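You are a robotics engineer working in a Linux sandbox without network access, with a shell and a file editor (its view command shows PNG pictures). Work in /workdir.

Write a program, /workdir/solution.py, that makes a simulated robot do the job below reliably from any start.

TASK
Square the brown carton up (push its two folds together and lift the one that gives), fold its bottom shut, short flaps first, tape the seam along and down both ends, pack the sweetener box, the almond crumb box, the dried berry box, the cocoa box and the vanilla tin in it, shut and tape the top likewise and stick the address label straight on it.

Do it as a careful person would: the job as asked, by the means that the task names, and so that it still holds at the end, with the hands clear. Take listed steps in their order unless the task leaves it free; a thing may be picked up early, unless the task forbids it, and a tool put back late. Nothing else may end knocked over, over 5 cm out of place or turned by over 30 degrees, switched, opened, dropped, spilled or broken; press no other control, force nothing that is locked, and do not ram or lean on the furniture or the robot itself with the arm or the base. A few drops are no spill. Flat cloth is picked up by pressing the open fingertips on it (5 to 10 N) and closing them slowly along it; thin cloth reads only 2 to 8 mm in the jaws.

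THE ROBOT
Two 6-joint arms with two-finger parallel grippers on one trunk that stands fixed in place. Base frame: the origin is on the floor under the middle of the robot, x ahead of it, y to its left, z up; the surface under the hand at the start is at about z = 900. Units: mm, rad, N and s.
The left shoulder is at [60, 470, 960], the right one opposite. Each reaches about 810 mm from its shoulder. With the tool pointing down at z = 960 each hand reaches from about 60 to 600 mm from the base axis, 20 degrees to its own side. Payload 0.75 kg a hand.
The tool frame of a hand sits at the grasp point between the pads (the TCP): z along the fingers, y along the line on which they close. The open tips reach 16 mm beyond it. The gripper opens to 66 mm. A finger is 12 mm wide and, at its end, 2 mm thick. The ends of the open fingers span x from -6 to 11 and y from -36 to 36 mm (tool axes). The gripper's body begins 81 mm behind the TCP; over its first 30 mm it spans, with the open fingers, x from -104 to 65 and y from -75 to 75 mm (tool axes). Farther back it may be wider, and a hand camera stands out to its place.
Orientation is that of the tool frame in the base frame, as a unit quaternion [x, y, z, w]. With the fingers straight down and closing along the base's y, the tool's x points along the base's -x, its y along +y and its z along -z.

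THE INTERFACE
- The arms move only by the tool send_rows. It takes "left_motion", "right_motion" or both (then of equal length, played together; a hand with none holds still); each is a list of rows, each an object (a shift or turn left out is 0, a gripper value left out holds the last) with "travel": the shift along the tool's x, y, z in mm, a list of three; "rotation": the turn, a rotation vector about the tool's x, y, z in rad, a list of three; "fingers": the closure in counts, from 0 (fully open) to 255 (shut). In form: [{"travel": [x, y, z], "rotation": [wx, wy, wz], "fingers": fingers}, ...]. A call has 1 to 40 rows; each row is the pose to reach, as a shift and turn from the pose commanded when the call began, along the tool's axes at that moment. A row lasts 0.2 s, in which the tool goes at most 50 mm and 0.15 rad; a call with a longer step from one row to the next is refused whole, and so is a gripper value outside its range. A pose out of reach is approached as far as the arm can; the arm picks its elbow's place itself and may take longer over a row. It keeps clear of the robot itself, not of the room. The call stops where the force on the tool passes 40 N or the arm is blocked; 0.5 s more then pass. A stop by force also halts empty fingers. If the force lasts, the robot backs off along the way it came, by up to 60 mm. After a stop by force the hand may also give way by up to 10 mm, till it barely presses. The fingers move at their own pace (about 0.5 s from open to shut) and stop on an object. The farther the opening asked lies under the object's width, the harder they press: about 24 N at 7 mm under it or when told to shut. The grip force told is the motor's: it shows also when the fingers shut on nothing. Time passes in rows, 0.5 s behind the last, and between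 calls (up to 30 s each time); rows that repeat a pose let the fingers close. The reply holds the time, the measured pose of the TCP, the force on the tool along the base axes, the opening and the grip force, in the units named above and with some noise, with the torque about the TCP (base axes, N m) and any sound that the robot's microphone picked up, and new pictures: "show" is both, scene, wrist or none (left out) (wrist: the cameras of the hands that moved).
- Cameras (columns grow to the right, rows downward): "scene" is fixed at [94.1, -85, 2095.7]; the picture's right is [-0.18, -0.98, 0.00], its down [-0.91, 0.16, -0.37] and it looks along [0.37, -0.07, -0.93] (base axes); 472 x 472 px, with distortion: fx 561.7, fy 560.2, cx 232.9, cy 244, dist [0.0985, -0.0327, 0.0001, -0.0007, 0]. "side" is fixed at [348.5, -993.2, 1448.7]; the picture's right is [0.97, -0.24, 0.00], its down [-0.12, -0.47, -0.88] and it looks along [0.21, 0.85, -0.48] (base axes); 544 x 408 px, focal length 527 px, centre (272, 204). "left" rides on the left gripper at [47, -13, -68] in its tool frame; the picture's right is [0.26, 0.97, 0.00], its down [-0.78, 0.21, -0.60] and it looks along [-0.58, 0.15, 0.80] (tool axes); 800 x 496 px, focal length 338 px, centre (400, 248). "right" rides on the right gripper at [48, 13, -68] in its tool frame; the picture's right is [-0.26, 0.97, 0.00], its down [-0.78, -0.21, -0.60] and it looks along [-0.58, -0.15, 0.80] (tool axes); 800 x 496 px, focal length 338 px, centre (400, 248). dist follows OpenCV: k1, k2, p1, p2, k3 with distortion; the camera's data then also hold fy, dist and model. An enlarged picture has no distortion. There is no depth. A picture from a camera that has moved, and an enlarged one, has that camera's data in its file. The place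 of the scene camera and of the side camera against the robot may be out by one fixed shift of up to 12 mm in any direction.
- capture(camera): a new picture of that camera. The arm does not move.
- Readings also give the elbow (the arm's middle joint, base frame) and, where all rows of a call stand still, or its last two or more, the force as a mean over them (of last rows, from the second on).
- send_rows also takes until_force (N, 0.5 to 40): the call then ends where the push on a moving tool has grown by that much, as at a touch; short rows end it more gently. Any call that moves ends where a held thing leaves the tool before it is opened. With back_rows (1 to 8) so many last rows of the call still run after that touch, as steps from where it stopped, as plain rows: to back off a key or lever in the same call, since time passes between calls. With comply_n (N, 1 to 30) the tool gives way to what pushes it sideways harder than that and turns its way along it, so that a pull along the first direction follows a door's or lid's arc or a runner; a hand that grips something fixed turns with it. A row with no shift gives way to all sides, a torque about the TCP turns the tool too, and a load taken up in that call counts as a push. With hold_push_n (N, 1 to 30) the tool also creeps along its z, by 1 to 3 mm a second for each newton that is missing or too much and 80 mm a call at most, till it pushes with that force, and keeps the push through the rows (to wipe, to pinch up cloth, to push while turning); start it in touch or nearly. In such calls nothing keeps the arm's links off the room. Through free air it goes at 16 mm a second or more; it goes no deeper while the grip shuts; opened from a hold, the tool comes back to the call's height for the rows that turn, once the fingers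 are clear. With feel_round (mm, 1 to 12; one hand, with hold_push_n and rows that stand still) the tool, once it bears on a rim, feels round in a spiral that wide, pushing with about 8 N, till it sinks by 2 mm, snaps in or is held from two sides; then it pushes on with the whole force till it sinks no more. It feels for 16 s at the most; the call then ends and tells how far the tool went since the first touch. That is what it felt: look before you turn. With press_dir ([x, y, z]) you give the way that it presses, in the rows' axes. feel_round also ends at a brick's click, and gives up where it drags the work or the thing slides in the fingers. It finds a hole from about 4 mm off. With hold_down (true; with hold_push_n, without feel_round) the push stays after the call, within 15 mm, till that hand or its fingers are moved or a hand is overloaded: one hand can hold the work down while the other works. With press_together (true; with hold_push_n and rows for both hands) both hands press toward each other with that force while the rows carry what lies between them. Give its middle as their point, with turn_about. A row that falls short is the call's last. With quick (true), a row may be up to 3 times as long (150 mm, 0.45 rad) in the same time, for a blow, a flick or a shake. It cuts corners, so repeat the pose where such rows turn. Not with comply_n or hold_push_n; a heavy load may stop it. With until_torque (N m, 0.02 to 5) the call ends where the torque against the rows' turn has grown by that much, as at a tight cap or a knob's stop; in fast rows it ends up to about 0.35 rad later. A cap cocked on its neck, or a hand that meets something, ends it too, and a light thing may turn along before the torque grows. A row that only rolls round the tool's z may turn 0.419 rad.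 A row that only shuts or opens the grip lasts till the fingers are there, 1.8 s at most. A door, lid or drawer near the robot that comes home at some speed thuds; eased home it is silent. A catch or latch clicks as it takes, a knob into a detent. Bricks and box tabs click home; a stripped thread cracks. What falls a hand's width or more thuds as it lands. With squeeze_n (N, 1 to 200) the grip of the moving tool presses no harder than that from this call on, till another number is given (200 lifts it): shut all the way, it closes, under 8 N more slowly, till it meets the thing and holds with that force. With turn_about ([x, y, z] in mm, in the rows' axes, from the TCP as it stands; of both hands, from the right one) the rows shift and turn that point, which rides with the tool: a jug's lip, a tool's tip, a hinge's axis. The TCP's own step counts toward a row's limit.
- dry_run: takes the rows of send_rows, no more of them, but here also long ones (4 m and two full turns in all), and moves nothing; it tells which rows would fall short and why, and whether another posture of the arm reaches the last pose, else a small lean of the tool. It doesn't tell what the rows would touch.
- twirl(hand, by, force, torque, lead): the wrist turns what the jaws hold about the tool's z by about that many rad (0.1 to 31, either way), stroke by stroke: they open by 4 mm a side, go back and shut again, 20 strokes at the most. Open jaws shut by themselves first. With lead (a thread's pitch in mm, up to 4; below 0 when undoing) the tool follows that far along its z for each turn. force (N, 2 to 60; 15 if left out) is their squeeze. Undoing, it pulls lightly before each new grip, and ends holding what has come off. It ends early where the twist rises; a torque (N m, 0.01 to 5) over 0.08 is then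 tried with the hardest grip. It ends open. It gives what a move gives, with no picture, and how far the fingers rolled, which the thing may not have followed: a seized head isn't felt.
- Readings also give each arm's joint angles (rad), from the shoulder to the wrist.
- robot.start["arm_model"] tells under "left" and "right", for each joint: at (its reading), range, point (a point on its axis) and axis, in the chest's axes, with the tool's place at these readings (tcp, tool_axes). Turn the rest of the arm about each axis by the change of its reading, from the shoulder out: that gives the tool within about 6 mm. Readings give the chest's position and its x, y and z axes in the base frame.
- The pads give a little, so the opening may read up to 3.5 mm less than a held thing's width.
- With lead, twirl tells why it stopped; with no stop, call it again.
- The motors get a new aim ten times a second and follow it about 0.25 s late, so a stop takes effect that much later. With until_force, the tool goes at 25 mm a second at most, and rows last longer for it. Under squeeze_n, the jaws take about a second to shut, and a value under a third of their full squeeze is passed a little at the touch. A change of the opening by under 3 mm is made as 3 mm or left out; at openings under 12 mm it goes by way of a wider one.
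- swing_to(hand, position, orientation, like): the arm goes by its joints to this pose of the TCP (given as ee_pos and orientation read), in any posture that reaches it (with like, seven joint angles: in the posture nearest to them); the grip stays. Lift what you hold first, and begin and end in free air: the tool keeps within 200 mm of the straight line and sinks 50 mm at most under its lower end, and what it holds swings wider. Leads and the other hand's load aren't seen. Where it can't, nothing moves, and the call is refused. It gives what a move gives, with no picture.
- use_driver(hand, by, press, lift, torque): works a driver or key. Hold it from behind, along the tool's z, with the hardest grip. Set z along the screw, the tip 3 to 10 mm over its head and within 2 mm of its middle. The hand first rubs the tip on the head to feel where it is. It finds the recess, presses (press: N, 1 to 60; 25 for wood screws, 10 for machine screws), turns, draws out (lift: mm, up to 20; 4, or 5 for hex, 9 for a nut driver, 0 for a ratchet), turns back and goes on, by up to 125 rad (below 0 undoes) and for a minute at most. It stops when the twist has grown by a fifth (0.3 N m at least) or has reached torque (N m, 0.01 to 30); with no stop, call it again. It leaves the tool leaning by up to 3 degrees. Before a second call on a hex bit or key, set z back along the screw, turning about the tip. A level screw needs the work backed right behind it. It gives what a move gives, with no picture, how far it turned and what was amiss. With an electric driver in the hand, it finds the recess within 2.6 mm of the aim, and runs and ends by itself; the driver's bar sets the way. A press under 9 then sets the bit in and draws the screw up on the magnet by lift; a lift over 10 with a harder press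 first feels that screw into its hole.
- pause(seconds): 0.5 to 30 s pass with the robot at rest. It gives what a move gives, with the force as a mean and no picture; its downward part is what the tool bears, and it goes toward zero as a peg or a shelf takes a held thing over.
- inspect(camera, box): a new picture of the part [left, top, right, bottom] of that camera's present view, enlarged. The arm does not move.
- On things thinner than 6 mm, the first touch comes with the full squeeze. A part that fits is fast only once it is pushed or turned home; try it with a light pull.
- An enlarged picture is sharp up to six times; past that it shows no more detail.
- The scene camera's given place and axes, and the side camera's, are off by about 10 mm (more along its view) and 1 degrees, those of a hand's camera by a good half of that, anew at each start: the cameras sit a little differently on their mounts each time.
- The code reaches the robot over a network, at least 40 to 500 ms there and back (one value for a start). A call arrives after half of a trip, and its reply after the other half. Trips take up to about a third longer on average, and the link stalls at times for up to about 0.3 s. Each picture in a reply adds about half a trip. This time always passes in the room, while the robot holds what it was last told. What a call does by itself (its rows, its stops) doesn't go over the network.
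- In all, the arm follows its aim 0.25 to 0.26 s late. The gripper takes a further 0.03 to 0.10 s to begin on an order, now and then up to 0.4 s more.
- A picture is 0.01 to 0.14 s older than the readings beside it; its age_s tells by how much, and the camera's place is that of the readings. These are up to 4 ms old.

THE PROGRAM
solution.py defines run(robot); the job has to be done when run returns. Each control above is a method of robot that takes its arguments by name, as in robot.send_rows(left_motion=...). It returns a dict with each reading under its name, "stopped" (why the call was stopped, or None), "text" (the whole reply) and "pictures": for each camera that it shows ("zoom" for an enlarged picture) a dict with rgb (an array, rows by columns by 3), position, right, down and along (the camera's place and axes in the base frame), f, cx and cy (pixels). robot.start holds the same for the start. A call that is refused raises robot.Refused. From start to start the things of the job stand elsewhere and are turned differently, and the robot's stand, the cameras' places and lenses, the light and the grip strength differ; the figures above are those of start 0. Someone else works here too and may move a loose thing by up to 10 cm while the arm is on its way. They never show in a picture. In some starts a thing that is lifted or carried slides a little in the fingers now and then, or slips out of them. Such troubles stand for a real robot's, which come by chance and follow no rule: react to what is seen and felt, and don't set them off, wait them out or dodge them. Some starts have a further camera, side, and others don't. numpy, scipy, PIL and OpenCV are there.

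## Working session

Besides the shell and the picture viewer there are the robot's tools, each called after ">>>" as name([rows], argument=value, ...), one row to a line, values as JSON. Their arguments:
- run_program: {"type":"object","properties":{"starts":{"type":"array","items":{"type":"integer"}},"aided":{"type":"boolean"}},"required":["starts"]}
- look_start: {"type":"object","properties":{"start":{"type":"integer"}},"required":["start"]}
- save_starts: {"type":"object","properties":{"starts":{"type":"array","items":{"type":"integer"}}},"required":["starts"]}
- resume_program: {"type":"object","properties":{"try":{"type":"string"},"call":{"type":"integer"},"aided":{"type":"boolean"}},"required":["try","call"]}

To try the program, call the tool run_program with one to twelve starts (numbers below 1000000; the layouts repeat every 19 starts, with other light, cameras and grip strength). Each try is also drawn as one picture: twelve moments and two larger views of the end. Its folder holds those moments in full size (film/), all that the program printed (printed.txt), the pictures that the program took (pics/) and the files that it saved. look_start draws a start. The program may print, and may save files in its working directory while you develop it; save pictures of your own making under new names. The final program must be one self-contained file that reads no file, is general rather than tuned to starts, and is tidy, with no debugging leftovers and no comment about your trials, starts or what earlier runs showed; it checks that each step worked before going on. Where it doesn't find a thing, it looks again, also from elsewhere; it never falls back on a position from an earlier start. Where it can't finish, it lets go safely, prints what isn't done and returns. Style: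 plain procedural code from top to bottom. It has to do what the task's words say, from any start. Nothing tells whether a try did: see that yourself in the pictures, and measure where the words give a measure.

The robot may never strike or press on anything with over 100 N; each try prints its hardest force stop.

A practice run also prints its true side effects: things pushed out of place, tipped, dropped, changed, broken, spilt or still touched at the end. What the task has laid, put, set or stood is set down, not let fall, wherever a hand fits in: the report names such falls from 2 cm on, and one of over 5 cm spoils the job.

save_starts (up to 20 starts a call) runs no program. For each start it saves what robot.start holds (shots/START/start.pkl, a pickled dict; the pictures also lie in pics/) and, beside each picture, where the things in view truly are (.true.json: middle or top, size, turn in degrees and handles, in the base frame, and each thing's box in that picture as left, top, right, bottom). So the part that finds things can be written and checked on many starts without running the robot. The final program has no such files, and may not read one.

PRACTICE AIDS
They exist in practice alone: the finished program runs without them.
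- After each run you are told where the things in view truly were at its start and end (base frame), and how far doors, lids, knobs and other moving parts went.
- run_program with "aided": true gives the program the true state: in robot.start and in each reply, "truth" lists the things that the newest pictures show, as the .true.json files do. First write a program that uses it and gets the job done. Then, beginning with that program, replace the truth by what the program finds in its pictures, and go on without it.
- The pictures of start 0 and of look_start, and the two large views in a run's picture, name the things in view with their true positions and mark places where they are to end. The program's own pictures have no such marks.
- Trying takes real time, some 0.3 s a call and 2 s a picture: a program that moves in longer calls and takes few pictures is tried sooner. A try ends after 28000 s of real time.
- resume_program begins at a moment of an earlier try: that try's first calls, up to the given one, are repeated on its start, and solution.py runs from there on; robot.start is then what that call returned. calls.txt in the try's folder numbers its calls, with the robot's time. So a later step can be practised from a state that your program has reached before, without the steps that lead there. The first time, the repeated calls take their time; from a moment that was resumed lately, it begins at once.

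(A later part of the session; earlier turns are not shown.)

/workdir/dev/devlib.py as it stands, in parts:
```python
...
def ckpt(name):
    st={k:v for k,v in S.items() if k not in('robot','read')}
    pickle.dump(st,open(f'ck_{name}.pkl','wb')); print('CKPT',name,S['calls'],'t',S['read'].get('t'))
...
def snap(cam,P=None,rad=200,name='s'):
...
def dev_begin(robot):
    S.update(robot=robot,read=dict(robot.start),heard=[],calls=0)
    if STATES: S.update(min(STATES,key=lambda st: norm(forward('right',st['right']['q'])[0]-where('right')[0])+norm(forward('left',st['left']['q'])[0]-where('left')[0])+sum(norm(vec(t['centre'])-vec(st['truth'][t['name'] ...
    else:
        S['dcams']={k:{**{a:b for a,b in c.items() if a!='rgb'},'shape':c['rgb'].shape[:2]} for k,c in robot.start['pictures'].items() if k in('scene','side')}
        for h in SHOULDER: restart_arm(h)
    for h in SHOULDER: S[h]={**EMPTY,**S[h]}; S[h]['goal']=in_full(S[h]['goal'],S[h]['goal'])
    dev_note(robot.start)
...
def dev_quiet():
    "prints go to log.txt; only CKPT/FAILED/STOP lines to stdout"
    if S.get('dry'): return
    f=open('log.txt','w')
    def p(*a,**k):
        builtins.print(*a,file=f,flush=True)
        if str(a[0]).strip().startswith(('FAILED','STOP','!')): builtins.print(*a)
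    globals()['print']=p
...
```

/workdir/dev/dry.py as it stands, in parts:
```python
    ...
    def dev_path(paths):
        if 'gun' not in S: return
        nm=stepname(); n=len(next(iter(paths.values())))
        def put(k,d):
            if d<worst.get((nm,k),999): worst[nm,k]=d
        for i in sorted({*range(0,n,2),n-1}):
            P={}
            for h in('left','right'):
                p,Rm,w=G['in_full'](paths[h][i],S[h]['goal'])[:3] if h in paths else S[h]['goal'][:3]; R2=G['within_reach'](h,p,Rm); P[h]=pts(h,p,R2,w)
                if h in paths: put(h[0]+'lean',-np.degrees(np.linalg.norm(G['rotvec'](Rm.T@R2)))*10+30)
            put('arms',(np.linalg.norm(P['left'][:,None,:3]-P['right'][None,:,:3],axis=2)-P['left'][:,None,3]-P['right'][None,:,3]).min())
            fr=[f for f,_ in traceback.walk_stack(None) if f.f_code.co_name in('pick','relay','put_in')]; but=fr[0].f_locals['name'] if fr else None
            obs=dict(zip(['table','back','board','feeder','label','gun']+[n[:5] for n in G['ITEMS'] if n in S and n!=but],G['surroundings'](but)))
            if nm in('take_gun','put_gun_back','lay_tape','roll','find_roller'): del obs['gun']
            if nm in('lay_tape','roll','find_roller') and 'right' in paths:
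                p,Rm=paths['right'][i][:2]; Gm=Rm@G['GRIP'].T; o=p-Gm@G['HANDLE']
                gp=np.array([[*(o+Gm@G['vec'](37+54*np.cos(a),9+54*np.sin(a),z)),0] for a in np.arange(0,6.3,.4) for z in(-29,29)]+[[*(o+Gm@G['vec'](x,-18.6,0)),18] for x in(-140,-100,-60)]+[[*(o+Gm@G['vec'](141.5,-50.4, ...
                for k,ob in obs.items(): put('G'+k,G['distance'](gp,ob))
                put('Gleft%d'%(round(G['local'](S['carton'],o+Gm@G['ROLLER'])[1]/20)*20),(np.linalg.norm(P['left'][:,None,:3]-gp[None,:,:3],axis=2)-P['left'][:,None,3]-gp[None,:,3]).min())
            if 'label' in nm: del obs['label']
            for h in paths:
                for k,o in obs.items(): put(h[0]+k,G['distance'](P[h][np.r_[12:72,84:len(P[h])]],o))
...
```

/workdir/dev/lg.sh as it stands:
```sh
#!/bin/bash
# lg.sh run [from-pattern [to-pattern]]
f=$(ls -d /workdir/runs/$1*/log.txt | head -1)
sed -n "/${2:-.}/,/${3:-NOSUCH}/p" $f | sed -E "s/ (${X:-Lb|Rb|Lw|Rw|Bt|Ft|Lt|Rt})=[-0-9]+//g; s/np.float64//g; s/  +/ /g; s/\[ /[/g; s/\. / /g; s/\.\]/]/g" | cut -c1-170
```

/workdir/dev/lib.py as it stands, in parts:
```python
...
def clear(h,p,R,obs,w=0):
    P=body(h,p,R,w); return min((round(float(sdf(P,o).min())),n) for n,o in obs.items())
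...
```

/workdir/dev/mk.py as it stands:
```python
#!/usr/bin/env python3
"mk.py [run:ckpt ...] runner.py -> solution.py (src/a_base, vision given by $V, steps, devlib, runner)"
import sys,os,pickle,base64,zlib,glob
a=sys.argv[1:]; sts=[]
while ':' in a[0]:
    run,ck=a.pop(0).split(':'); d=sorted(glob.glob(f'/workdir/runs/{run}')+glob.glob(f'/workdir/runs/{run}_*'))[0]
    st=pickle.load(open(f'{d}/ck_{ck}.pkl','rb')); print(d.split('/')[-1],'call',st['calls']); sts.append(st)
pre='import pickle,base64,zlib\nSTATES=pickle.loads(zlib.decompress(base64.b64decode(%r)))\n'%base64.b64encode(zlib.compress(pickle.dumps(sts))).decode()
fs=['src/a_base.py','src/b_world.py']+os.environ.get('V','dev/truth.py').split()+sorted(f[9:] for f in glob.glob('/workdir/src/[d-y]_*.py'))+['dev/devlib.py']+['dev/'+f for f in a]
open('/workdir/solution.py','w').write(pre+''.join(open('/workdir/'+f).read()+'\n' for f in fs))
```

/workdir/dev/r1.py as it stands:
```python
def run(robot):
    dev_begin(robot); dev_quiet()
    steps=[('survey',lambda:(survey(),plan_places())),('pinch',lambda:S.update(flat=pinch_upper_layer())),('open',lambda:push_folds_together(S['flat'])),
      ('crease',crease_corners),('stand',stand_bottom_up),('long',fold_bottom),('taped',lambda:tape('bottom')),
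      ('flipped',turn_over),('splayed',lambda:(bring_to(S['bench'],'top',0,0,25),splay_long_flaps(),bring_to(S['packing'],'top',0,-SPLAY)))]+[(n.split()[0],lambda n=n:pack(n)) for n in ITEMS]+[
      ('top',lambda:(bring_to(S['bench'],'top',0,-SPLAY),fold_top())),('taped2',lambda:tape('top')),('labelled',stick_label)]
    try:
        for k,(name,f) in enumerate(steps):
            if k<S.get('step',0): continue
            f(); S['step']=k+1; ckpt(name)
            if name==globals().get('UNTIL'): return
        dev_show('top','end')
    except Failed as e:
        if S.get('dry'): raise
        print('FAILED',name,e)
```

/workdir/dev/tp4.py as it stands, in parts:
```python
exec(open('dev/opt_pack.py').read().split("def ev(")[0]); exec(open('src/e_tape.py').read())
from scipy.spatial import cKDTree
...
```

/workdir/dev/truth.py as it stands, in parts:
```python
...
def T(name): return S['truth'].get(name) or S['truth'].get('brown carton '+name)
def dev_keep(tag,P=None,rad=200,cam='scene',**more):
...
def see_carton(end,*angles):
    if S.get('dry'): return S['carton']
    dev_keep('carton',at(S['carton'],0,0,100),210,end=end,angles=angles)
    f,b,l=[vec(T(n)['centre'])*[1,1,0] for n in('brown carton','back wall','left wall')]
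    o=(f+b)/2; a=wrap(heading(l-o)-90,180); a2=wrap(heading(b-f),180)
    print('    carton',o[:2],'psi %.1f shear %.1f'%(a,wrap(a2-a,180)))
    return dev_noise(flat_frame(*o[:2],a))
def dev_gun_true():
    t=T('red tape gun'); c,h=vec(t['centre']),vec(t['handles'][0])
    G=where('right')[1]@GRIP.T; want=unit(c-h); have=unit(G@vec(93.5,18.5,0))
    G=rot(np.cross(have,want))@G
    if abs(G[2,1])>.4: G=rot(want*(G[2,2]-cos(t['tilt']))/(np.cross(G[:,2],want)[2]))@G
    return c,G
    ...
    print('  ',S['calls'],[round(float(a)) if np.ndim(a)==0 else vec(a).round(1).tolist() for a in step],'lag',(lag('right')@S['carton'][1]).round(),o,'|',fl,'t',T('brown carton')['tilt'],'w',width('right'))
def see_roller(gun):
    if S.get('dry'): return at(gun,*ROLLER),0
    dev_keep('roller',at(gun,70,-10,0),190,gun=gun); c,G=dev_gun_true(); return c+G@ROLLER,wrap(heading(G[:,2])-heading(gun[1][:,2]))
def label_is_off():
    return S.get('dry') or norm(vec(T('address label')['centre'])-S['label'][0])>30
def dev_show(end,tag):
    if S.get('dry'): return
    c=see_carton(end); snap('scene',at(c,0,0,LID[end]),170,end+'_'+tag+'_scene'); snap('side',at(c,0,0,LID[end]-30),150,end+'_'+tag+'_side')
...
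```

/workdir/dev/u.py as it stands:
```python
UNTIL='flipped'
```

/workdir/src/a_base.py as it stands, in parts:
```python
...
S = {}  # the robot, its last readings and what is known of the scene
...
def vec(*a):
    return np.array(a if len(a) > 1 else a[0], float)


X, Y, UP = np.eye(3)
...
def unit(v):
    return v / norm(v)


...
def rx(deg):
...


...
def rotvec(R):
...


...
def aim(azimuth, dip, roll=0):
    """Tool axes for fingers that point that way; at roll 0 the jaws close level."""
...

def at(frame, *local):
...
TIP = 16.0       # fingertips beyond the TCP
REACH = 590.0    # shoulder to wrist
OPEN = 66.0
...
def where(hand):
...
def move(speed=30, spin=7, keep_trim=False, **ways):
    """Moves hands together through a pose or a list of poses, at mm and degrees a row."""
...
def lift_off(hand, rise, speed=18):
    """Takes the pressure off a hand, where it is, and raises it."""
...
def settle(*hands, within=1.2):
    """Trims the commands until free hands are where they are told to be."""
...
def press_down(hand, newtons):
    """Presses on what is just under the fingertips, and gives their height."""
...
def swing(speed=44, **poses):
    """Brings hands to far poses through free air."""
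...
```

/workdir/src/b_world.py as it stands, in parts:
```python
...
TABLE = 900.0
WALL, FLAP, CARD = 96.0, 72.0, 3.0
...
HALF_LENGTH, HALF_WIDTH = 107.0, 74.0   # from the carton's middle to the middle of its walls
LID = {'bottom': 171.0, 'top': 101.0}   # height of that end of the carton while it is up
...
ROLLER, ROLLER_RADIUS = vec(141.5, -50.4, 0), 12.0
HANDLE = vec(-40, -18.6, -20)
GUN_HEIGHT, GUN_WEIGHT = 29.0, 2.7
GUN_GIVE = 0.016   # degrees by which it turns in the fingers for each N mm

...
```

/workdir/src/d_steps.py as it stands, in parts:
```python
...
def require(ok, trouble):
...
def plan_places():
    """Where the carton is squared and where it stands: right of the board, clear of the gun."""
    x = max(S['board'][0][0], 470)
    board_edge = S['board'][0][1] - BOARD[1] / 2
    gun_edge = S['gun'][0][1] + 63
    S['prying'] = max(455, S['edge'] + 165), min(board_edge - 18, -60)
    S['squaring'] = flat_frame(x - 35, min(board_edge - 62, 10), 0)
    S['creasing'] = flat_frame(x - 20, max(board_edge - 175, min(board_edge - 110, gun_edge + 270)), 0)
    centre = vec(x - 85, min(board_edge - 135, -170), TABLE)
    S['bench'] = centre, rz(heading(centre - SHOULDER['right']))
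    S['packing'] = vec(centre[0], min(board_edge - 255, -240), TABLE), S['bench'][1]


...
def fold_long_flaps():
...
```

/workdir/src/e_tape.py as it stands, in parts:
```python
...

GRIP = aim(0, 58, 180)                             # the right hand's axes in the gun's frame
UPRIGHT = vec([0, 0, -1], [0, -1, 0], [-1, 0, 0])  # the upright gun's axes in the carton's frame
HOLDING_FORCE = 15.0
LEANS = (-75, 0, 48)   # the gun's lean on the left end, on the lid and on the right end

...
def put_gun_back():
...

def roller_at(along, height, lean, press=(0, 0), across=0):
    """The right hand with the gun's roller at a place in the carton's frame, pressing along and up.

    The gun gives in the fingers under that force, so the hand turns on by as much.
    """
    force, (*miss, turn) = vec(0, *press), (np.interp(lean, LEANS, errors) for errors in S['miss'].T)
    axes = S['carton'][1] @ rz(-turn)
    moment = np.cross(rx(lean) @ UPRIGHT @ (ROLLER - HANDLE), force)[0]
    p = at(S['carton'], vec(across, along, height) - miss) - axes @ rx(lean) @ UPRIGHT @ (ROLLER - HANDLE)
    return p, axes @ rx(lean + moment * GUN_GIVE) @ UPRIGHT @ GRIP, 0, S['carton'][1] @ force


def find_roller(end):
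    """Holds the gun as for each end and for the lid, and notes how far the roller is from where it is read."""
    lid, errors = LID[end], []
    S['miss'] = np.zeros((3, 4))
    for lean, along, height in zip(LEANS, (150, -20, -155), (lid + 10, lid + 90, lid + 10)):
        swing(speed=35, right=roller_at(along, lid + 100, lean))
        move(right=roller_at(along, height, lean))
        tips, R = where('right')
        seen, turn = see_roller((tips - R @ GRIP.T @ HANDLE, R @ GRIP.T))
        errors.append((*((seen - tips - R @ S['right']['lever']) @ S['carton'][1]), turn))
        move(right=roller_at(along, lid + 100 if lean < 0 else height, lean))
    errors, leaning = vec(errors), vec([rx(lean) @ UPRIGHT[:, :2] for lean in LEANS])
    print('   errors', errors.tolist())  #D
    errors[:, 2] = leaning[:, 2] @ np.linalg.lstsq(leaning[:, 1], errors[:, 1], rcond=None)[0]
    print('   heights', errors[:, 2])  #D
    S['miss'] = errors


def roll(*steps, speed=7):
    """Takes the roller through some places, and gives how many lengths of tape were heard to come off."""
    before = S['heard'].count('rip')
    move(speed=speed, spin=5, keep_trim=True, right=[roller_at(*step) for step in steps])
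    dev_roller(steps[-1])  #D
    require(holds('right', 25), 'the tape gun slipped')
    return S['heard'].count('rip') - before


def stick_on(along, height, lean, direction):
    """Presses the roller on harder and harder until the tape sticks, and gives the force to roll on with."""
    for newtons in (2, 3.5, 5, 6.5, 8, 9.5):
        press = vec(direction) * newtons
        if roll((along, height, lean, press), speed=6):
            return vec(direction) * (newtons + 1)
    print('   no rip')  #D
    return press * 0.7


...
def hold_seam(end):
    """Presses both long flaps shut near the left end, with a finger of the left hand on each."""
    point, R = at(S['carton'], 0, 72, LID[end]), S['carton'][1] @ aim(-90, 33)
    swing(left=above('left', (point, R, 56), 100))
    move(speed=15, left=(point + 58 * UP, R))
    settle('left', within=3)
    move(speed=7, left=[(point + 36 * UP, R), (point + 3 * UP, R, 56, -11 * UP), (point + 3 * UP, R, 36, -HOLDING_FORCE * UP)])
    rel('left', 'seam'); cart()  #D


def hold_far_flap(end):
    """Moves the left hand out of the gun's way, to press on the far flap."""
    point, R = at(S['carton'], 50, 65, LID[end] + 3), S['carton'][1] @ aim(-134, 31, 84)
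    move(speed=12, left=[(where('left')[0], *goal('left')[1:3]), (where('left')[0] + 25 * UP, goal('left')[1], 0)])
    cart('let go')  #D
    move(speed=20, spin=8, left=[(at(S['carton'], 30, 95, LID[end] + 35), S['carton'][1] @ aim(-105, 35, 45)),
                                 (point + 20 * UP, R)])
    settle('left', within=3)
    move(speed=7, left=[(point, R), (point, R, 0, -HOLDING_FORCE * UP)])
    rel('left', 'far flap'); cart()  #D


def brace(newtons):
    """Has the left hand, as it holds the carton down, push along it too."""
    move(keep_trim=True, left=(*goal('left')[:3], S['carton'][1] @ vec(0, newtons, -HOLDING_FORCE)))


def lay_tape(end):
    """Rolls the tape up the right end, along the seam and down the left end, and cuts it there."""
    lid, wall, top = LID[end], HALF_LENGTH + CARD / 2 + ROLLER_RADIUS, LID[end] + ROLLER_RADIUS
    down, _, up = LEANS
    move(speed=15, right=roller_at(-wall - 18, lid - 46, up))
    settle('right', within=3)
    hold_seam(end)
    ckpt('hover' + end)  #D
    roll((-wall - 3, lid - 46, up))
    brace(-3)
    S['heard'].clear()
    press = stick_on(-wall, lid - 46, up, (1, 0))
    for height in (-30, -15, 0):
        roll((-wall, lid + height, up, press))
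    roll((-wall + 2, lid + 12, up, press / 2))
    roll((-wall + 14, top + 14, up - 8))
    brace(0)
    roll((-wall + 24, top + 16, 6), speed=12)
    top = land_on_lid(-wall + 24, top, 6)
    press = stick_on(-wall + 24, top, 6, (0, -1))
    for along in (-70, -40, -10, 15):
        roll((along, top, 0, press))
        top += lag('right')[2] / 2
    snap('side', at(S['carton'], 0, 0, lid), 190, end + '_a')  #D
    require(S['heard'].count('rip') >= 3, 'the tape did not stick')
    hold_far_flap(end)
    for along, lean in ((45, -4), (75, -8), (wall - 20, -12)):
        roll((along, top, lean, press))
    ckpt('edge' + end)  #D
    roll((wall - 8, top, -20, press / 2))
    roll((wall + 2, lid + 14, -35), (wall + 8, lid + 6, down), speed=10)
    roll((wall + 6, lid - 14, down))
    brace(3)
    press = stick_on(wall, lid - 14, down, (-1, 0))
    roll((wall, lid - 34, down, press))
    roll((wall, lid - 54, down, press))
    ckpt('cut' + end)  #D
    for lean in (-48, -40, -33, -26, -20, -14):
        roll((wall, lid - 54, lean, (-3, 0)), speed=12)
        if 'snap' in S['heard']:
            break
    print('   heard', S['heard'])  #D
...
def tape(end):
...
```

View /workdir/pics/m.png

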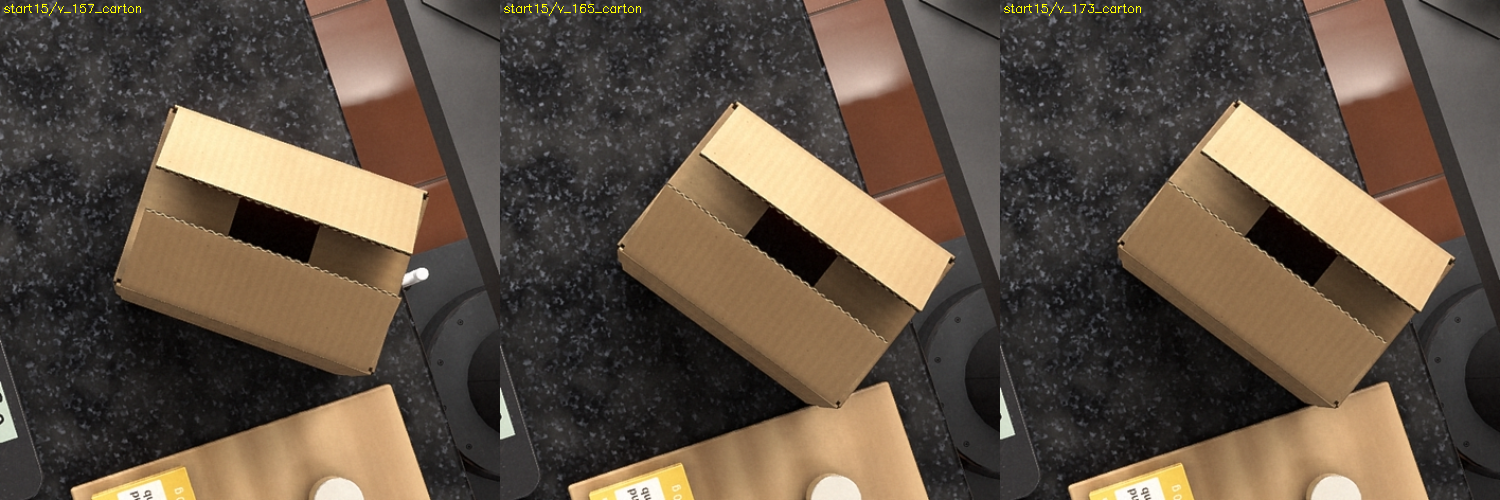

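```bash
cd /workdir; python3 - <<'E'
p='src/a_base.py'; s=open(p).read()
s=s.replace("REACH = 590.0 ","REACH = 596.0 ")
open(p,'w').write(s)
p='src/b_world.py'; s=open(p).read()
s=s.replace("HANDLE = vec(-40, -18.6, -20)","HANDLE = vec(-39, -18.6, -21)").replace("GUN_GIVE = 0.016","GUN_GIVE = 0.008")
s=s.replace("centre = vec(x - 85, min(board_edge - 135, -170), TABLE)","centre = vec(min(x - 85, 415), min(board_edge - 138, -190), TABLE)")
open(p,'w').write(s)
p='src/e_tape.py'; s=open(p).read()
s=s.replace("GRIP = aim(0, 58, 180) ","GRIP = aim(0, 46, 180) ").replace("HOLDING_FORCE = 15.0","HOLDING_FORCE = 21.0").replace("LEANS = (-75, 0, 48)","LEANS = (-72, 0, 44)")
a=s.index("    for lean, along, height in zip(LEANS"); b=s.index("    errors, leaning =")
s=s[:a]+'''    way = [(-165, lid + 70, 30), (-20, lid + 80, 0), (70, lid + 75, -30), (145, lid + 45, -60), (145, lid + 5, LEANS[0])]
    swing(speed=35, right=roller_at(-200, lid + 70, 20))
    for steps in (way, way[-2:0:-1], [way[0], (-150, lid + 5, LEANS[2])]):
        move(right=[roller_at(*step) for step in steps])
        tips, R = where('right')
        seen, turn = see_roller((tips - R @ GRIP.T @ HANDLE, R @ GRIP.T))
        errors.append((*((seen - tips - R @ S['right']['lever']) @ S['carton'][1]), turn))
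'''+s[b:]
s=s.replace("errors.tolist())","errors.round().tolist())").replace("(2, 3.5, 5, 6.5, 8, 9.5)","(2, 4, 6, 8, 10, 12)")
s=s.replace("    brace(-3)\n","").replace("    brace(0)\n","").replace("    brace(3)\n","")
a=s.index("def brace("); b=s.index("def lay_tape(")
s=s[:a]+s[b:]
s=s.replace("""    move(speed=7, left=[(point + 36 * UP, R), (point + 3 * UP, R, 56, -11 * UP), (point + 3 * UP, R, 36, -HOLDING_FORCE * UP)])
""","""    move(speed=7, left=[(point + 36 * UP, R), (point + 5 * UP, R, 56, -9 * UP), (point + 8 * UP, R, 36, -12 * UP)])
    press_down('left', HOLDING_FORCE)
""")
s=s.replace("""    move(speed=7, left=[(point, R), (point, R, 0, -HOLDING_FORCE * UP)])
""","""    move(speed=7, left=[(point + 4 * UP, R), (point + 4 * UP, R, 0, -8 * UP)])
    press_down('left', HOLDING_FORCE)
""")
s=s.replace("at(S['carton'], 50, 65, LID[end] + 3)","at(S['carton'], 54, 65, LID[end] + 3)")
open(p,'w').write(s)
p='dev/dry.py'; s=open(p).read()
s=s.replace("                put('Gleft%d'","                if nm=='find_roller': put('Gcarton',min(G['distance'](gp,b) for b in G['carton_blocks']('bottom' if S.get('step',0)<8 else 'top',90,52)))\n                put('Gleft%d'")
open(p,'w').write(s)
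E
cat > dev/h3.py <<'E'
def backed_wall(end):
    c=S['carton']; lid=LID[end]; wall=HALF_LENGTH+CARD/2+ROLLER_RADIUS
    move(speed=10,right=roller_at(-wall-25,lid-46,LEANS[2])); lift_off('left',70)
    c=S['carton']=see_carton(end)
    def L(gap,z=lid-40): return at(c,0,109+gap,z),c[1]@aim(-90,30),56
    move(left=[L(40,lid+70),L(25)],right=roller_at(-wall-25,lid-46,LEANS[2])); settle('left','right',within=3); move(speed=6,left=L(0))
    press=stick_on(-wall,lid-46,LEANS[2],(1,0))
    for h in(-30,-15): roll((-wall,lid+h,LEANS[2],press))
    snap('side',at(c,0,-60,130),150,'backed')
def run(robot):
    dev_begin(robot); dev_quiet()
    try:
        if 'miss' not in S:
            fold_long_flaps(); ckpt('long')
            if T('front bottom flap')['now']<40 or T('back bottom flap')['now']<40: return
            tape('bottom')
        else: lay_tape('bottom'); put_gun_back(); dev_show('bottom','taped')
        S['step']=7; ckpt('taped')
    except Failed as e:
        print('FAILED',e)
        if 'no rip' in str(e): backed_wall('bottom')
        snap('scene',at(S['carton'],0,0,150),200,'fail_scene'); snap('side',at(S['carton'],0,0,150),200,'fail_side')
E
sed -i "s/^    print('   no rip')  #D/    require(direction[0] < 1, 'no rip')  #D/" src/e_tape.py
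python3 dev/mk.py r1.py u.py; python3 dev/dry.py 0 1 6 8 10 2>&1 | cut -c1-500; python3 dev/mk.py 065_start15:short h3.py
```

```text
0 189 calls 568s ok squeeze_short_/rlean=10 take_gun/rtable=4 find_roller/rlean=16 find_roller/Gcarton=-0 roll/Gleft60=17 roll/Gleft80=18 roll/Gleft100=13 roll/Gleft120=9
1 183 calls 550s ok lift_off/arms=6 crease_long_fl/llean=10 take_gun/rtable=4 find_roller/rlean=11 find_roller/Gcarton=-1 roll/Gleft60=17 roll/Gleft80=18 roll/Gleft100=13 roll/Gleft120=8
6 191 calls 566s ok take_gun/rtable=4 find_roller/rlean=12 find_roller/Gcarton=-0 roll/Gleft60=17 roll/Gleft80=18 roll/Gleft100=14 roll/Gleft120=9 turn_over/rgun=-4
8 189 calls 565s ok crease_long_fl/llean=14 take_gun/rtable=4 find_roller/rlean=10 find_roller/Gcarton=-1 hold_far_flap/llean=8 roll/Gleft60=17 roll/Gleft80=17 roll/Gleft100=12 roll/Gleft120=5
10 185 calls 552s ok take_gun/rtable=4 find_roller/rlean=12 find_roller/Gcarton=-0 roll/Gleft60=17 roll/Gleft80=18 roll/Gleft100=14 roll/Gleft120=9
065_start15 call 136
```

```bash
cd /workdir; python3 - <<'E'
p='src/e_tape.py'; s=open(p).read()
a=s.index("def roller_at("); b=s.index("def roll(*steps")
s=s[:a]+'''def roller_at(along, height, lean, press=(0, 0), across=0):
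    """The right hand with the gun's roller at a place in the carton's frame, pressing along and up.

    The gun gives in the fingers under that force, so the hand turns on by as much.
    """
    force, held, axes = vec(0, *press), S['held'][lean > 20], S['carton'][1]
    moment = np.cross(rx(lean) @ UPRIGHT @ (ROLLER - HANDLE), force)[0]
    p = at(S['carton'], across, along, height) - axes @ rx(lean) @ UPRIGHT @ held[1].T @ at(held, *ROLLER)
    return p, axes @ rx(lean + moment * GUN_GIVE) @ UPRIGHT @ held[1].T, 0, axes @ force


def find_roller(end):
    """Holds the gun as for the lid and as for the right end, and looks how it sits in the hand each time."""
    lid = LID[end]
    S['held'] = [(-GRIP.T @ HANDLE, GRIP.T)] * 2
    swing(speed=35, right=roller_at(-220, lid + 70, 10))
    for k, place in enumerate(((-165, lid + 30, 0), (-160, lid - 20, RIGHT_LEAN))):
        move(right=roller_at(*place))
        (tips, R), (origin, axes) = where('right'), S['held'][k]
        origin, axes = see_held_gun((tips + R @ origin, R @ axes))
        S['held'][k:] = [((origin - tips) @ R, R.T @ axes)] * (2 - k)
        print('   held', GRIP @ at(S['held'][k], *ROLLER) + HANDLE - ROLLER, np.degrees(rotvec(GRIP @ S['held'][k][1])))  #D


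'''+s[b:]
s=s.replace("LEANS = (-72, 0, 44)   # the gun's lean on the left end, on the lid and on the right end","LEFT_LEAN, RIGHT_LEAN = -72, 44   # how the gun leans on the carton's ends")
s=s.replace("    down, _, up = LEANS\n","    down, up = LEFT_LEAN, RIGHT_LEAN\n")
open(p,'w').write(s)
p='dev/truth.py'; s=open(p).read()
a=s.index("def see_roller("); b=s.index("def label_is_off")
s=s[:a]+'''def see_held_gun(gun):
    if S.get('dry'): return gun
    dev_keep('roller',at(gun,70,-10,0),190,gun=gun); c,G=dev_gun_true()
    ray=unit(c+G@ROLLER-vec(S['dcams']['scene']['position'])); return c-ray*(ray@(c+G@ROLLER-at(gun,*ROLLER))),G
'''+s[b:]
open(p,'w').write(s)
E
sed -i "s/LEANS\[2\]/RIGHT_LEAN/g; s/'miss' not in S/'held' not in S/" dev/h3.py
python3 dev/mk.py r1.py u.py; python3 dev/dry.py 0 1 6 2>&1 | cut -c1-500; python3 dev/mk.py 065_start15:short h3.py
```

```text
0 188 calls 558s ok squeeze_short_/rlean=10 take_gun/rtable=4 roll/Gleft60=17 roll/Gleft80=18 roll/Gleft100=13 roll/Gleft120=9
1 182 calls 540s ok lift_off/arms=6 crease_long_fl/llean=10 take_gun/rtable=4 roll/Gleft60=17 roll/Gleft80=18 roll/Gleft100=13 roll/Gleft120=8
6 190 calls 555s ok take_gun/rtable=4 roll/Gleft60=17 roll/Gleft80=18 roll/Gleft100=14 roll/Gleft120=9 turn_over/rgun=-4
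065_start15 call 136
```

>>> resume_program(try="065_start15", call=136, aided=true)

```text
start 15: the program crashed; ended at 484 s after 82 calls; force stops 0; side effects: parcel left is still touched; parcel gun is still touched; picture: runs/073_start15/film.png
truly, at the start (base frame, mm): brown carton middle [474.0, -295.0, 902.0], turned -90.0 degrees; sweetener box middle [560.0, 20.0, 932.0], turned -90.0 degrees; brown carton inside top [432.0, -295.0, 976.0], turned -90.0 degrees; almond crumb box middle [560.0, -60.0, 932.0], turned -90.0 degrees; dried berry box middle [385.0, 75.0, 931.0], turned -90.0 degrees; cocoa box middle [385.0, 165.0, 931.0], turned -90.0 degrees; vanilla tin middle [400.0, -20.0, 934.0], turned -90.0 degrees; address label middle [521.0, 150.0, 989.0], turned -90.0 degrees; brown carton left bottom flap middle [393.0, -262.0, 908.0], turned to 0.0 degrees (shut 90.0, open 0.0); beater middle [656.0, 659.0, 1045.0], turned 1.0 degrees; brown carton front bottom flap middle [389.0, -295.0, 902.0], turned to 0.0 degrees (shut 90.0, open 0.0); brown carton left wall middle [474.0, -262.0, 908.0], turned to 2.0 degrees (shut 90.0, open 0.0); brown carton back bottom flap middle [389.0, -440.0, 911.0], turned to 0.0 degrees (shut 90.0, open 0.0); brown carton right bottom flap middle [393.0, -473.0, 904.0], turned to -0.0 degrees (shut 90.0, open 0.0); brown carton left top flap middle [556.0, -262.0, 908.0], turned to 0.0 degrees (shut 90.0, open 0.0); steel mixing bowl middle [723.0, 554.0, 973.0], turned -90.0 degrees
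truly, at the end (base frame, mm): brown carton middle [305.0, -262.0, 1022.0], turned -65.0 degrees; sweetener box middle [561.0, 22.0, 932.0], turned -90.0 degrees; brown carton inside top [372.0, -231.0, 1064.0], turned -65.0 degrees; almond crumb box middle [562.0, -58.0, 932.0], turned -90.0 degrees; dried berry box middle [386.0, 76.0, 931.0], turned -90.0 degrees; cocoa box middle [385.0, 166.0, 931.0], turned -90.0 degrees; vanilla tin middle [404.0, -13.0, 934.0], turned -93.0 degrees; address label middle [521.0, 152.0, 989.0], turned -90.0 degrees; brown carton left wall middle [329.0, -137.0, 1021.0], turned to 87.3 degrees (shut 90.0, open 0.0); brown carton left bottom flap middle [342.0, -171.0, 1064.0], turned to 92.3 degrees (shut 90.0, open 0.0); red tape gun middle [503.0, -434.0, 1086.0], turned 154.0 degrees; brown carton left top flap middle [329.0, -137.0, 940.0], turned to 0.0 degrees (shut 90.0, open 0.0); brown carton back bottom flap middle [415.0, -218.0, 1092.0], turned to 53.1 degrees (shut 90.0, open 0.0); brown carton back wall middle [442.0, -206.0, 1022.0], turned to 92.7 degrees (shut 90.0, open 0.0); brown carton front bottom flap middle [331.0, -249.0, 1092.0], turned to 53.1 degrees (shut 90.0, open 0.0); brown carton back top flap middle [442.0, -207.0, 937.0], turned to 0.9 degrees (shut 90.0, open 0.0)
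truly, parts that move: brown carton left bottom flap turns from 90 (shut) to 0 (open) degrees: 0 at the start, 0 to 93.6 on the way, 92.3 at the end; brown carton front bottom flap turns from 90 (shut) to 0 (open) degrees: 0 at the start, 0 to 90.4 on the way, 53.1 at the end; brown carton left wall turns from 90 (shut) to 0 (open) degrees: 2 at the start, 2 to 90 on the way, 87.3 at the end; brown carton back bottom flap turns from 90 (shut) to 0 (open) degrees: 0 at the start, -7.8 to 90.6 on the way, 53.1 at the end; brown carton right bottom flap turns from 90 (shut) to 0 (open) degrees: -0 at the start, -0 to 94.3 on the way, 94.2 at the end; brown carton left top flap turns from 90 (shut) to 0 (open) degrees: 0 at the start, -0.9 to 0 on the way, 0 at the end; brown carton front top flap turns from 90 (shut) to 0 (open) degrees: 0.1 at the start, -0.3 to 4 on the way, 1 at the end; brown carton right wall turns from 90 (shut) to 0 (open) degrees: 89.2 at the start, 87.3 to 89.9 on the way, 87.3 at the end
FAILED no rip
Traceback (most recent call last):
  File "solution.py", line 1622, in run
    tape('bottom')
    ~~~~^^^^^^^^^^
  File "solution.py", line 1275, in tape
    lay_tape(end)
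    ~~~~~~~~^^^^^
  File "solution.py", line 1233, in lay_tape
    press = stick_on(-wall, lid - 46, up, (1, 0))
  File "solution.py", line 1187, in stick_on
    require(direction[0] < 1, 'no rip')  #D
    ~~~~~~~^^^^^^^^^^^^^^^^^^^^^^^^^^^^
  File "solution.py", line 601, in require
    raise Failed(trouble)
<run_path>.Failed: no rip

During handling of the above exception, another exception occurred:

Traceback (most recent call last):
  File "solution.py", line 1627, in run
    if 'no rip' in str(e): backed_wall('bottom')
                           ~~~~~~~~~~~^^^^^^^^^^
  File "solution.py", line 1613, in backed_wall
    press=stick_on(-wall,lid-46,RIGHT_LEAN,(1,0))
  File "solution.py", line 1187, in stick_on
    require(direction[0] < 1, 'no rip')  #D
    ~~~~~~~^^^^^^^^^^^^^^^^^^^^^^^^^^^^
  File "solution.py", line 601, in require
    raise Failed(trouble)
<run_path>.Failed: no rip
```

```bash
cd /workdir; dev/lg.sh 073 "CKPT long"; ls runs/073_start15/*.png
```

```text
CKPT long 156 t 360.9
 carton [403.5 -236.5] psi 53.4 shear -0.2
 slid l in carton [-16.8 111.4 118.8] lag [-3.8 2.3 -4.2] F [-7 -1 -1]
 r in carton [-19.6 -113.5 122.9] lag [-2.1 -6.4 -0.1] F [4 -17 0]
 162 C[338 -265 1021] y-52 t90 Bw=93 Fb=52
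 carton [395 -220] psi 36.7 shear -3.4
 slid l in carton [-11 110.6 121 ] lag [2.5 0.8 -2 ] F [6 20 0]
 r in carton [-9.1 -113.8 124.9] lag [-0.1 -6.6 1.9] F [8 -15 0]
 170 C[333 -265 1021] y-54 t90 Bw=93 Fb=52
 carton [394 -223] psi 35.2 shear -3.4
184 gun r [430 -668 907] lag [0.4 0.3 -1.2] rot 0.4 F [-4 2 1] w 22.4
 red tape gun [471.0, -640.0, 929.0] 1.0 0 [[377.0, -658.0, 929.0]]
185 lifted r [430 -669 1056] lag [0.6 0.5 -2.3] rot 0.8 F [0 0 -9] w 22.1
 red tape gun [470.0, -644.0, 1072.0] 1.0 5 [[377.0, -664.0, 1080.0]]
 held [-0.3 4.7 -2.3] [-0.2 1 1.9]
 held [4.5 0.7 -0.9] [-1.1 0.2 2 ]
CKPT gunbottom 191 t 440.6
 seam l in carton [6.9 72.8 179.4] lag [5.9 3.5 -0.3] F [-2 -6 30]
 199 C[331 -262 1021] y-55 t90 Bb=90 Bw=93 Fb=90
CKPT hoverbottom 199 t 457.4
 200 [-124, 125, 44] lag [1 -1 1] true [-3 -128 114] yaw 0 lean 44 moved [-1 3] 0 | 90 90 t 90 w 21.8
 201 [-120, 125, 44, [2.0, 0.0]] lag [-1 2 1] true [-2 -120 117] yaw 1 lean 45 moved [-1 3] -0 | 90 90 t 90 w 21.9
 202 [-120, 125, 44, [4.0, 0.0]] lag [-3 2 3] true [-4 -120 117] yaw 0 lean 44 moved [-1 3] -0 | 90 90 t 90 w 21.9
 203 [-120, 125, 44, [6.0, 0.0]] lag [-5 3 5] true [-8 -119 120] yaw 1 lean 44 moved [-1 4] -0 | 90 90 t 90 w 22.1
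 204 [-120, 125, 44, [8.0, 0.0]] lag [-6 6 7] true [-14 -120 120] yaw 4 lean 44 moved [-2 6] -0 | 90 90 t 90 w 22.7
 205 [-120, 125, 44, [10.0, 0.0]] lag [-8 8 9] true [-27 -122 121] yaw 9 lean 44 moved [-1 8] -0 | 90 90 t 90 w 22.9
 206 [-120, 125, 44, [12.0, 0.0]] lag [-9 12 10] true [-37 -122 127] yaw 16 lean 45 moved [-3 11] -1 | 90 90 t 90 w 23.0
FAILED no rip
 carton [388.5 -220.5] psi 33.9 shear -2.7
 213 [-120, 125, 44, [2.0, 0.0]] lag [-1 7 2] true [-42 -129 101] yaw 13 lean 38 moved [1 -2] 1 | 53 53 t 90 w 22.7
 214 [-120, 125, 44, [4.0, 0.0]] lag [-6 12 6] true [-49 -122 108] yaw 15 lean 40 moved [1 -2] 1 | 53 53 t 90 w 22.7
 215 [-120, 125, 44, [6.0, 0.0]] lag [-8 10 4] true [-50 -121 110] yaw 16 lean 41 moved [3 -2] 0 | 53 53 t 90 w 22.7
 216 [-120, 125, 44, [8.0, 0.0]] lag [-9 10 2] true [-46 -121 112] yaw 18 lean 41 moved [-0 -3] -1 | 53 53 t 90 w 23.0
 217 [-120, 125, 44, [10.0, 0.0]] lag [-12 14 5] true [-45 -123 114] yaw 25 lean 40 moved [-7 -3] -5 | 53 53 t 90 w 24.2
 218 [-120, 125, 44, [12.0, 0.0]] lag [-13 22 8] true [-46 -125 123] yaw 34 lean 39 moved [-19 -3] -8 | 53 53 t 90 w 24.2
runs/073_start15/film.png
```

```bash
cd /workdir; python3 - <<'E'
p='src/e_tape.py'; s=open(p).read()
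a=s.index("    move(speed=15, right=roller_at(-wall - 18"); b=s.index("    roll((-wall + 2, lid + 12")
s=s[:a]+'''    if not S.get('resumed'):  #D
        move(speed=15, right=roller_at(-wall - 18, lid - 46, up))
        settle('right', within=3)
        hold_seam(end)
        ckpt('hover' + end)  #D
    S['heard'].clear()
    for up, newtons in ((44, 4.5), (30, 4), (18, 3.5)):
        roll((-wall - 14, lid - 36, up))
        press = (newtons, 0)
        for height in (-36, -26, -16, -6, 3):
            roll((-wall, lid + height, up, press))
        if 'rip' in S['heard']:
            break
        roll((-wall - 14, lid + 3, up))
'''+s[b:]
s=s.replace("    require(direction[0] < 1, 'no rip')  #D\n","    print('   no rip')  #D\n").replace("(2, 4, 6, 8, 10, 12)","(1.5, 3, 4.5, 6, 7.5)")
open(p,'w').write(s)
E
cat > dev/h3.py <<'E'
def run(robot):
    dev_begin(robot); dev_quiet(); S['resumed']=1
    try:
        lay_tape('bottom'); put_gun_back(); dev_show('bottom','taped')
        S['step']=7; ckpt('taped')
    except Failed as e:
        print('FAILED',e)
        snap('scene',at(S['carton'],0,0,150),200,'fail_scene'); snap('side',at(S['carton'],0,0,150),200,'fail_side')
E
python3 dev/mk.py 073_start15:hoverbottom h3.py
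```

```text
073_start15 call 199
```

>>> resume_program(try="073_start15", call=199, aided=true)

```text
start 15: the program crashed; ended at 464 s after 6 calls; force stops 0; side effects: parcel back bottom is still touched; parcel front bottom is still touched; parcel gun is still touched; picture: runs/074_start15/film.png
truly, at the start (base frame, mm): brown carton middle [474.0, -295.0, 902.0], turned -90.0 degrees; sweetener box middle [560.0, 20.0, 932.0], turned -90.0 degrees; brown carton inside top [432.0, -295.0, 976.0], turned -90.0 degrees; almond crumb box middle [560.0, -60.0, 932.0], turned -90.0 degrees; dried berry box middle [385.0, 75.0, 931.0], turned -90.0 degrees; cocoa box middle [385.0, 165.0, 931.0], turned -90.0 degrees; vanilla tin middle [400.0, -20.0, 934.0], turned -90.0 degrees; address label middle [521.0, 150.0, 989.0], turned -90.0 degrees; brown carton left bottom flap middle [393.0, -262.0, 908.0], turned to 0.0 degrees (shut 90.0, open 0.0); beater middle [656.0, 659.0, 1045.0], turned 1.0 degrees; brown carton front bottom flap middle [389.0, -295.0, 902.0], turned to 0.0 degrees (shut 90.0, open 0.0); brown carton left wall middle [474.0, -262.0, 908.0], turned to 2.0 degrees (shut 90.0, open 0.0); brown carton back bottom flap middle [389.0, -440.0, 911.0], turned to 0.0 degrees (shut 90.0, open 0.0); brown carton right bottom flap middle [393.0, -473.0, 904.0], turned to -0.0 degrees (shut 90.0, open 0.0); brown carton left top flap middle [556.0, -262.0, 908.0], turned to 0.0 degrees (shut 90.0, open 0.0); steel mixing bowl middle [723.0, 554.0, 973.0], turned -90.0 degrees
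truly, at the end (base frame, mm): brown carton middle [330.0, -261.0, 1022.0], turned -55.0 degrees; sweetener box middle [561.0, 22.0, 932.0], turned -90.0 degrees; brown carton inside top [391.0, -218.0, 1064.0], turned -55.0 degrees; almond crumb box middle [562.0, -58.0, 932.0], turned -90.0 degrees; dried berry box middle [386.0, 76.0, 931.0], turned -90.0 degrees; cocoa box middle [385.0, 166.0, 931.0], turned -90.0 degrees; vanilla tin middle [404.0, -13.0, 934.0], turned -93.0 degrees; address label middle [521.0, 152.0, 989.0], turned -90.0 degrees; brown carton left bottom flap middle [351.0, -164.0, 1064.0], turned to 92.3 degrees (shut 90.0, open 0.0); brown carton left wall middle [331.0, -134.0, 1021.0], turned to 87.3 degrees (shut 90.0, open 0.0); red tape gun middle [537.0, -430.0, 1135.0], turned 126.0 degrees; brown carton back bottom flap middle [425.0, -202.0, 1070.0], turned to 90.4 degrees (shut 90.0, open 0.0); brown carton front bottom flap middle [360.0, -239.0, 1070.0], turned to 90.4 degrees (shut 90.0, open 0.0); brown carton back wall middle [455.0, -180.0, 1022.0], turned to 92.7 degrees (shut 90.0, open 0.0); brown carton left top flap middle [332.0, -134.0, 940.0], turned to -0.1 degrees (shut 90.0, open 0.0); brown carton right bottom flap middle [435.0, -277.0, 1064.0], turned to 94.2 degrees (shut 90.0, open 0.0)
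truly, parts that move: brown carton left bottom flap turns from 90 (shut) to 0 (open) degrees: 0 at the start, 0 to 93.6 on the way, 92.3 at the end; brown carton front bottom flap turns from 90 (shut) to 0 (open) degrees: 0 at the start, 0 to 90.4 on the way, 90.4 at the end; brown carton left wall turns from 90 (shut) to 0 (open) degrees: 2 at the start, 2 to 90 on the way, 87.3 at the end; brown carton back bottom flap turns from 90 (shut) to 0 (open) degrees: 0 at the start, -7.8 to 90.6 on the way, 90.4 at the end; brown carton right bottom flap turns from 90 (shut) to 0 (open) degrees: -0 at the start, -0 to 94.3 on the way, 94.2 at the end; brown carton left top flap turns from 90 (shut) to 0 (open) degrees: 0 at the start, -0.9 to 0 on the way, -0.1 at the end; brown carton front top flap turns from 90 (shut) to 0 (open) degrees: 0.1 at the start, -0.3 to 4 on the way, 1.2 at the end; brown carton right wall turns from 90 (shut) to 0 (open) degrees: 89.2 at the start, 87.3 to 89.9 on the way, 87.3 at the end
Traceback (most recent call last):
  File "solution.py", line 1615, in run
    lay_tape('bottom'); put_gun_back(); dev_show('bottom','taped')
    ~~~~~~~~^^^^^^^^^^
  File "solution.py", line 1241, in lay_tape
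    roll((-wall + 2, lid + 12, up, press / 2))
                                   ~~~~~~^~~
TypeError: unsupported operand type(s) for /: 'tuple' and 'int'
```

```bash
cd /workdir; dev/lg.sh 074; ls runs/074_start15/*.png
```

```text
 200 [-134, 135, 44] lag [-0 -0 0] true [-0 -139 123] yaw -1 lean 44 moved [-1 3] 0 | 90 90 t 90 w 21.8
 HEARD 201 rip
 201 [-120, 135, 44, [4.5, 0.0]] lag [-2 2 1] true [-5 -121 124] yaw 1 lean 44 moved [-1 3] -0 | 90 90 t 90 w 22.1
 202 [-120, 145, 44, [4.5, 0.0]] lag [-5 4 3] true [-9 -119 135] yaw 2 lean 44 moved [-1 3] 0 | 90 90 t 90 w 22.1
 203 [-120, 155, 44, [4.5, 0.0]] lag [-5 5 6] true [-7 -120 148] yaw 1 lean 44 moved [-1 3] 0 | 90 90 t 90 w 22.1
 204 [-120, 165, 44, [4.5, 0.0]] lag [-5 5 6] true [-9 -120 159] yaw 2 lean 44 moved [-1 4] 0 | 90 90 t 90 w 22.1
 205 [-120, 174, 44, [4.5, 0.0]] lag [-4 6 6] true [-4 -120 168] yaw 0 lean 44 moved [-1 4] 0 | 90 90 t 90 w 22.1
runs/074_start15/film.png
```

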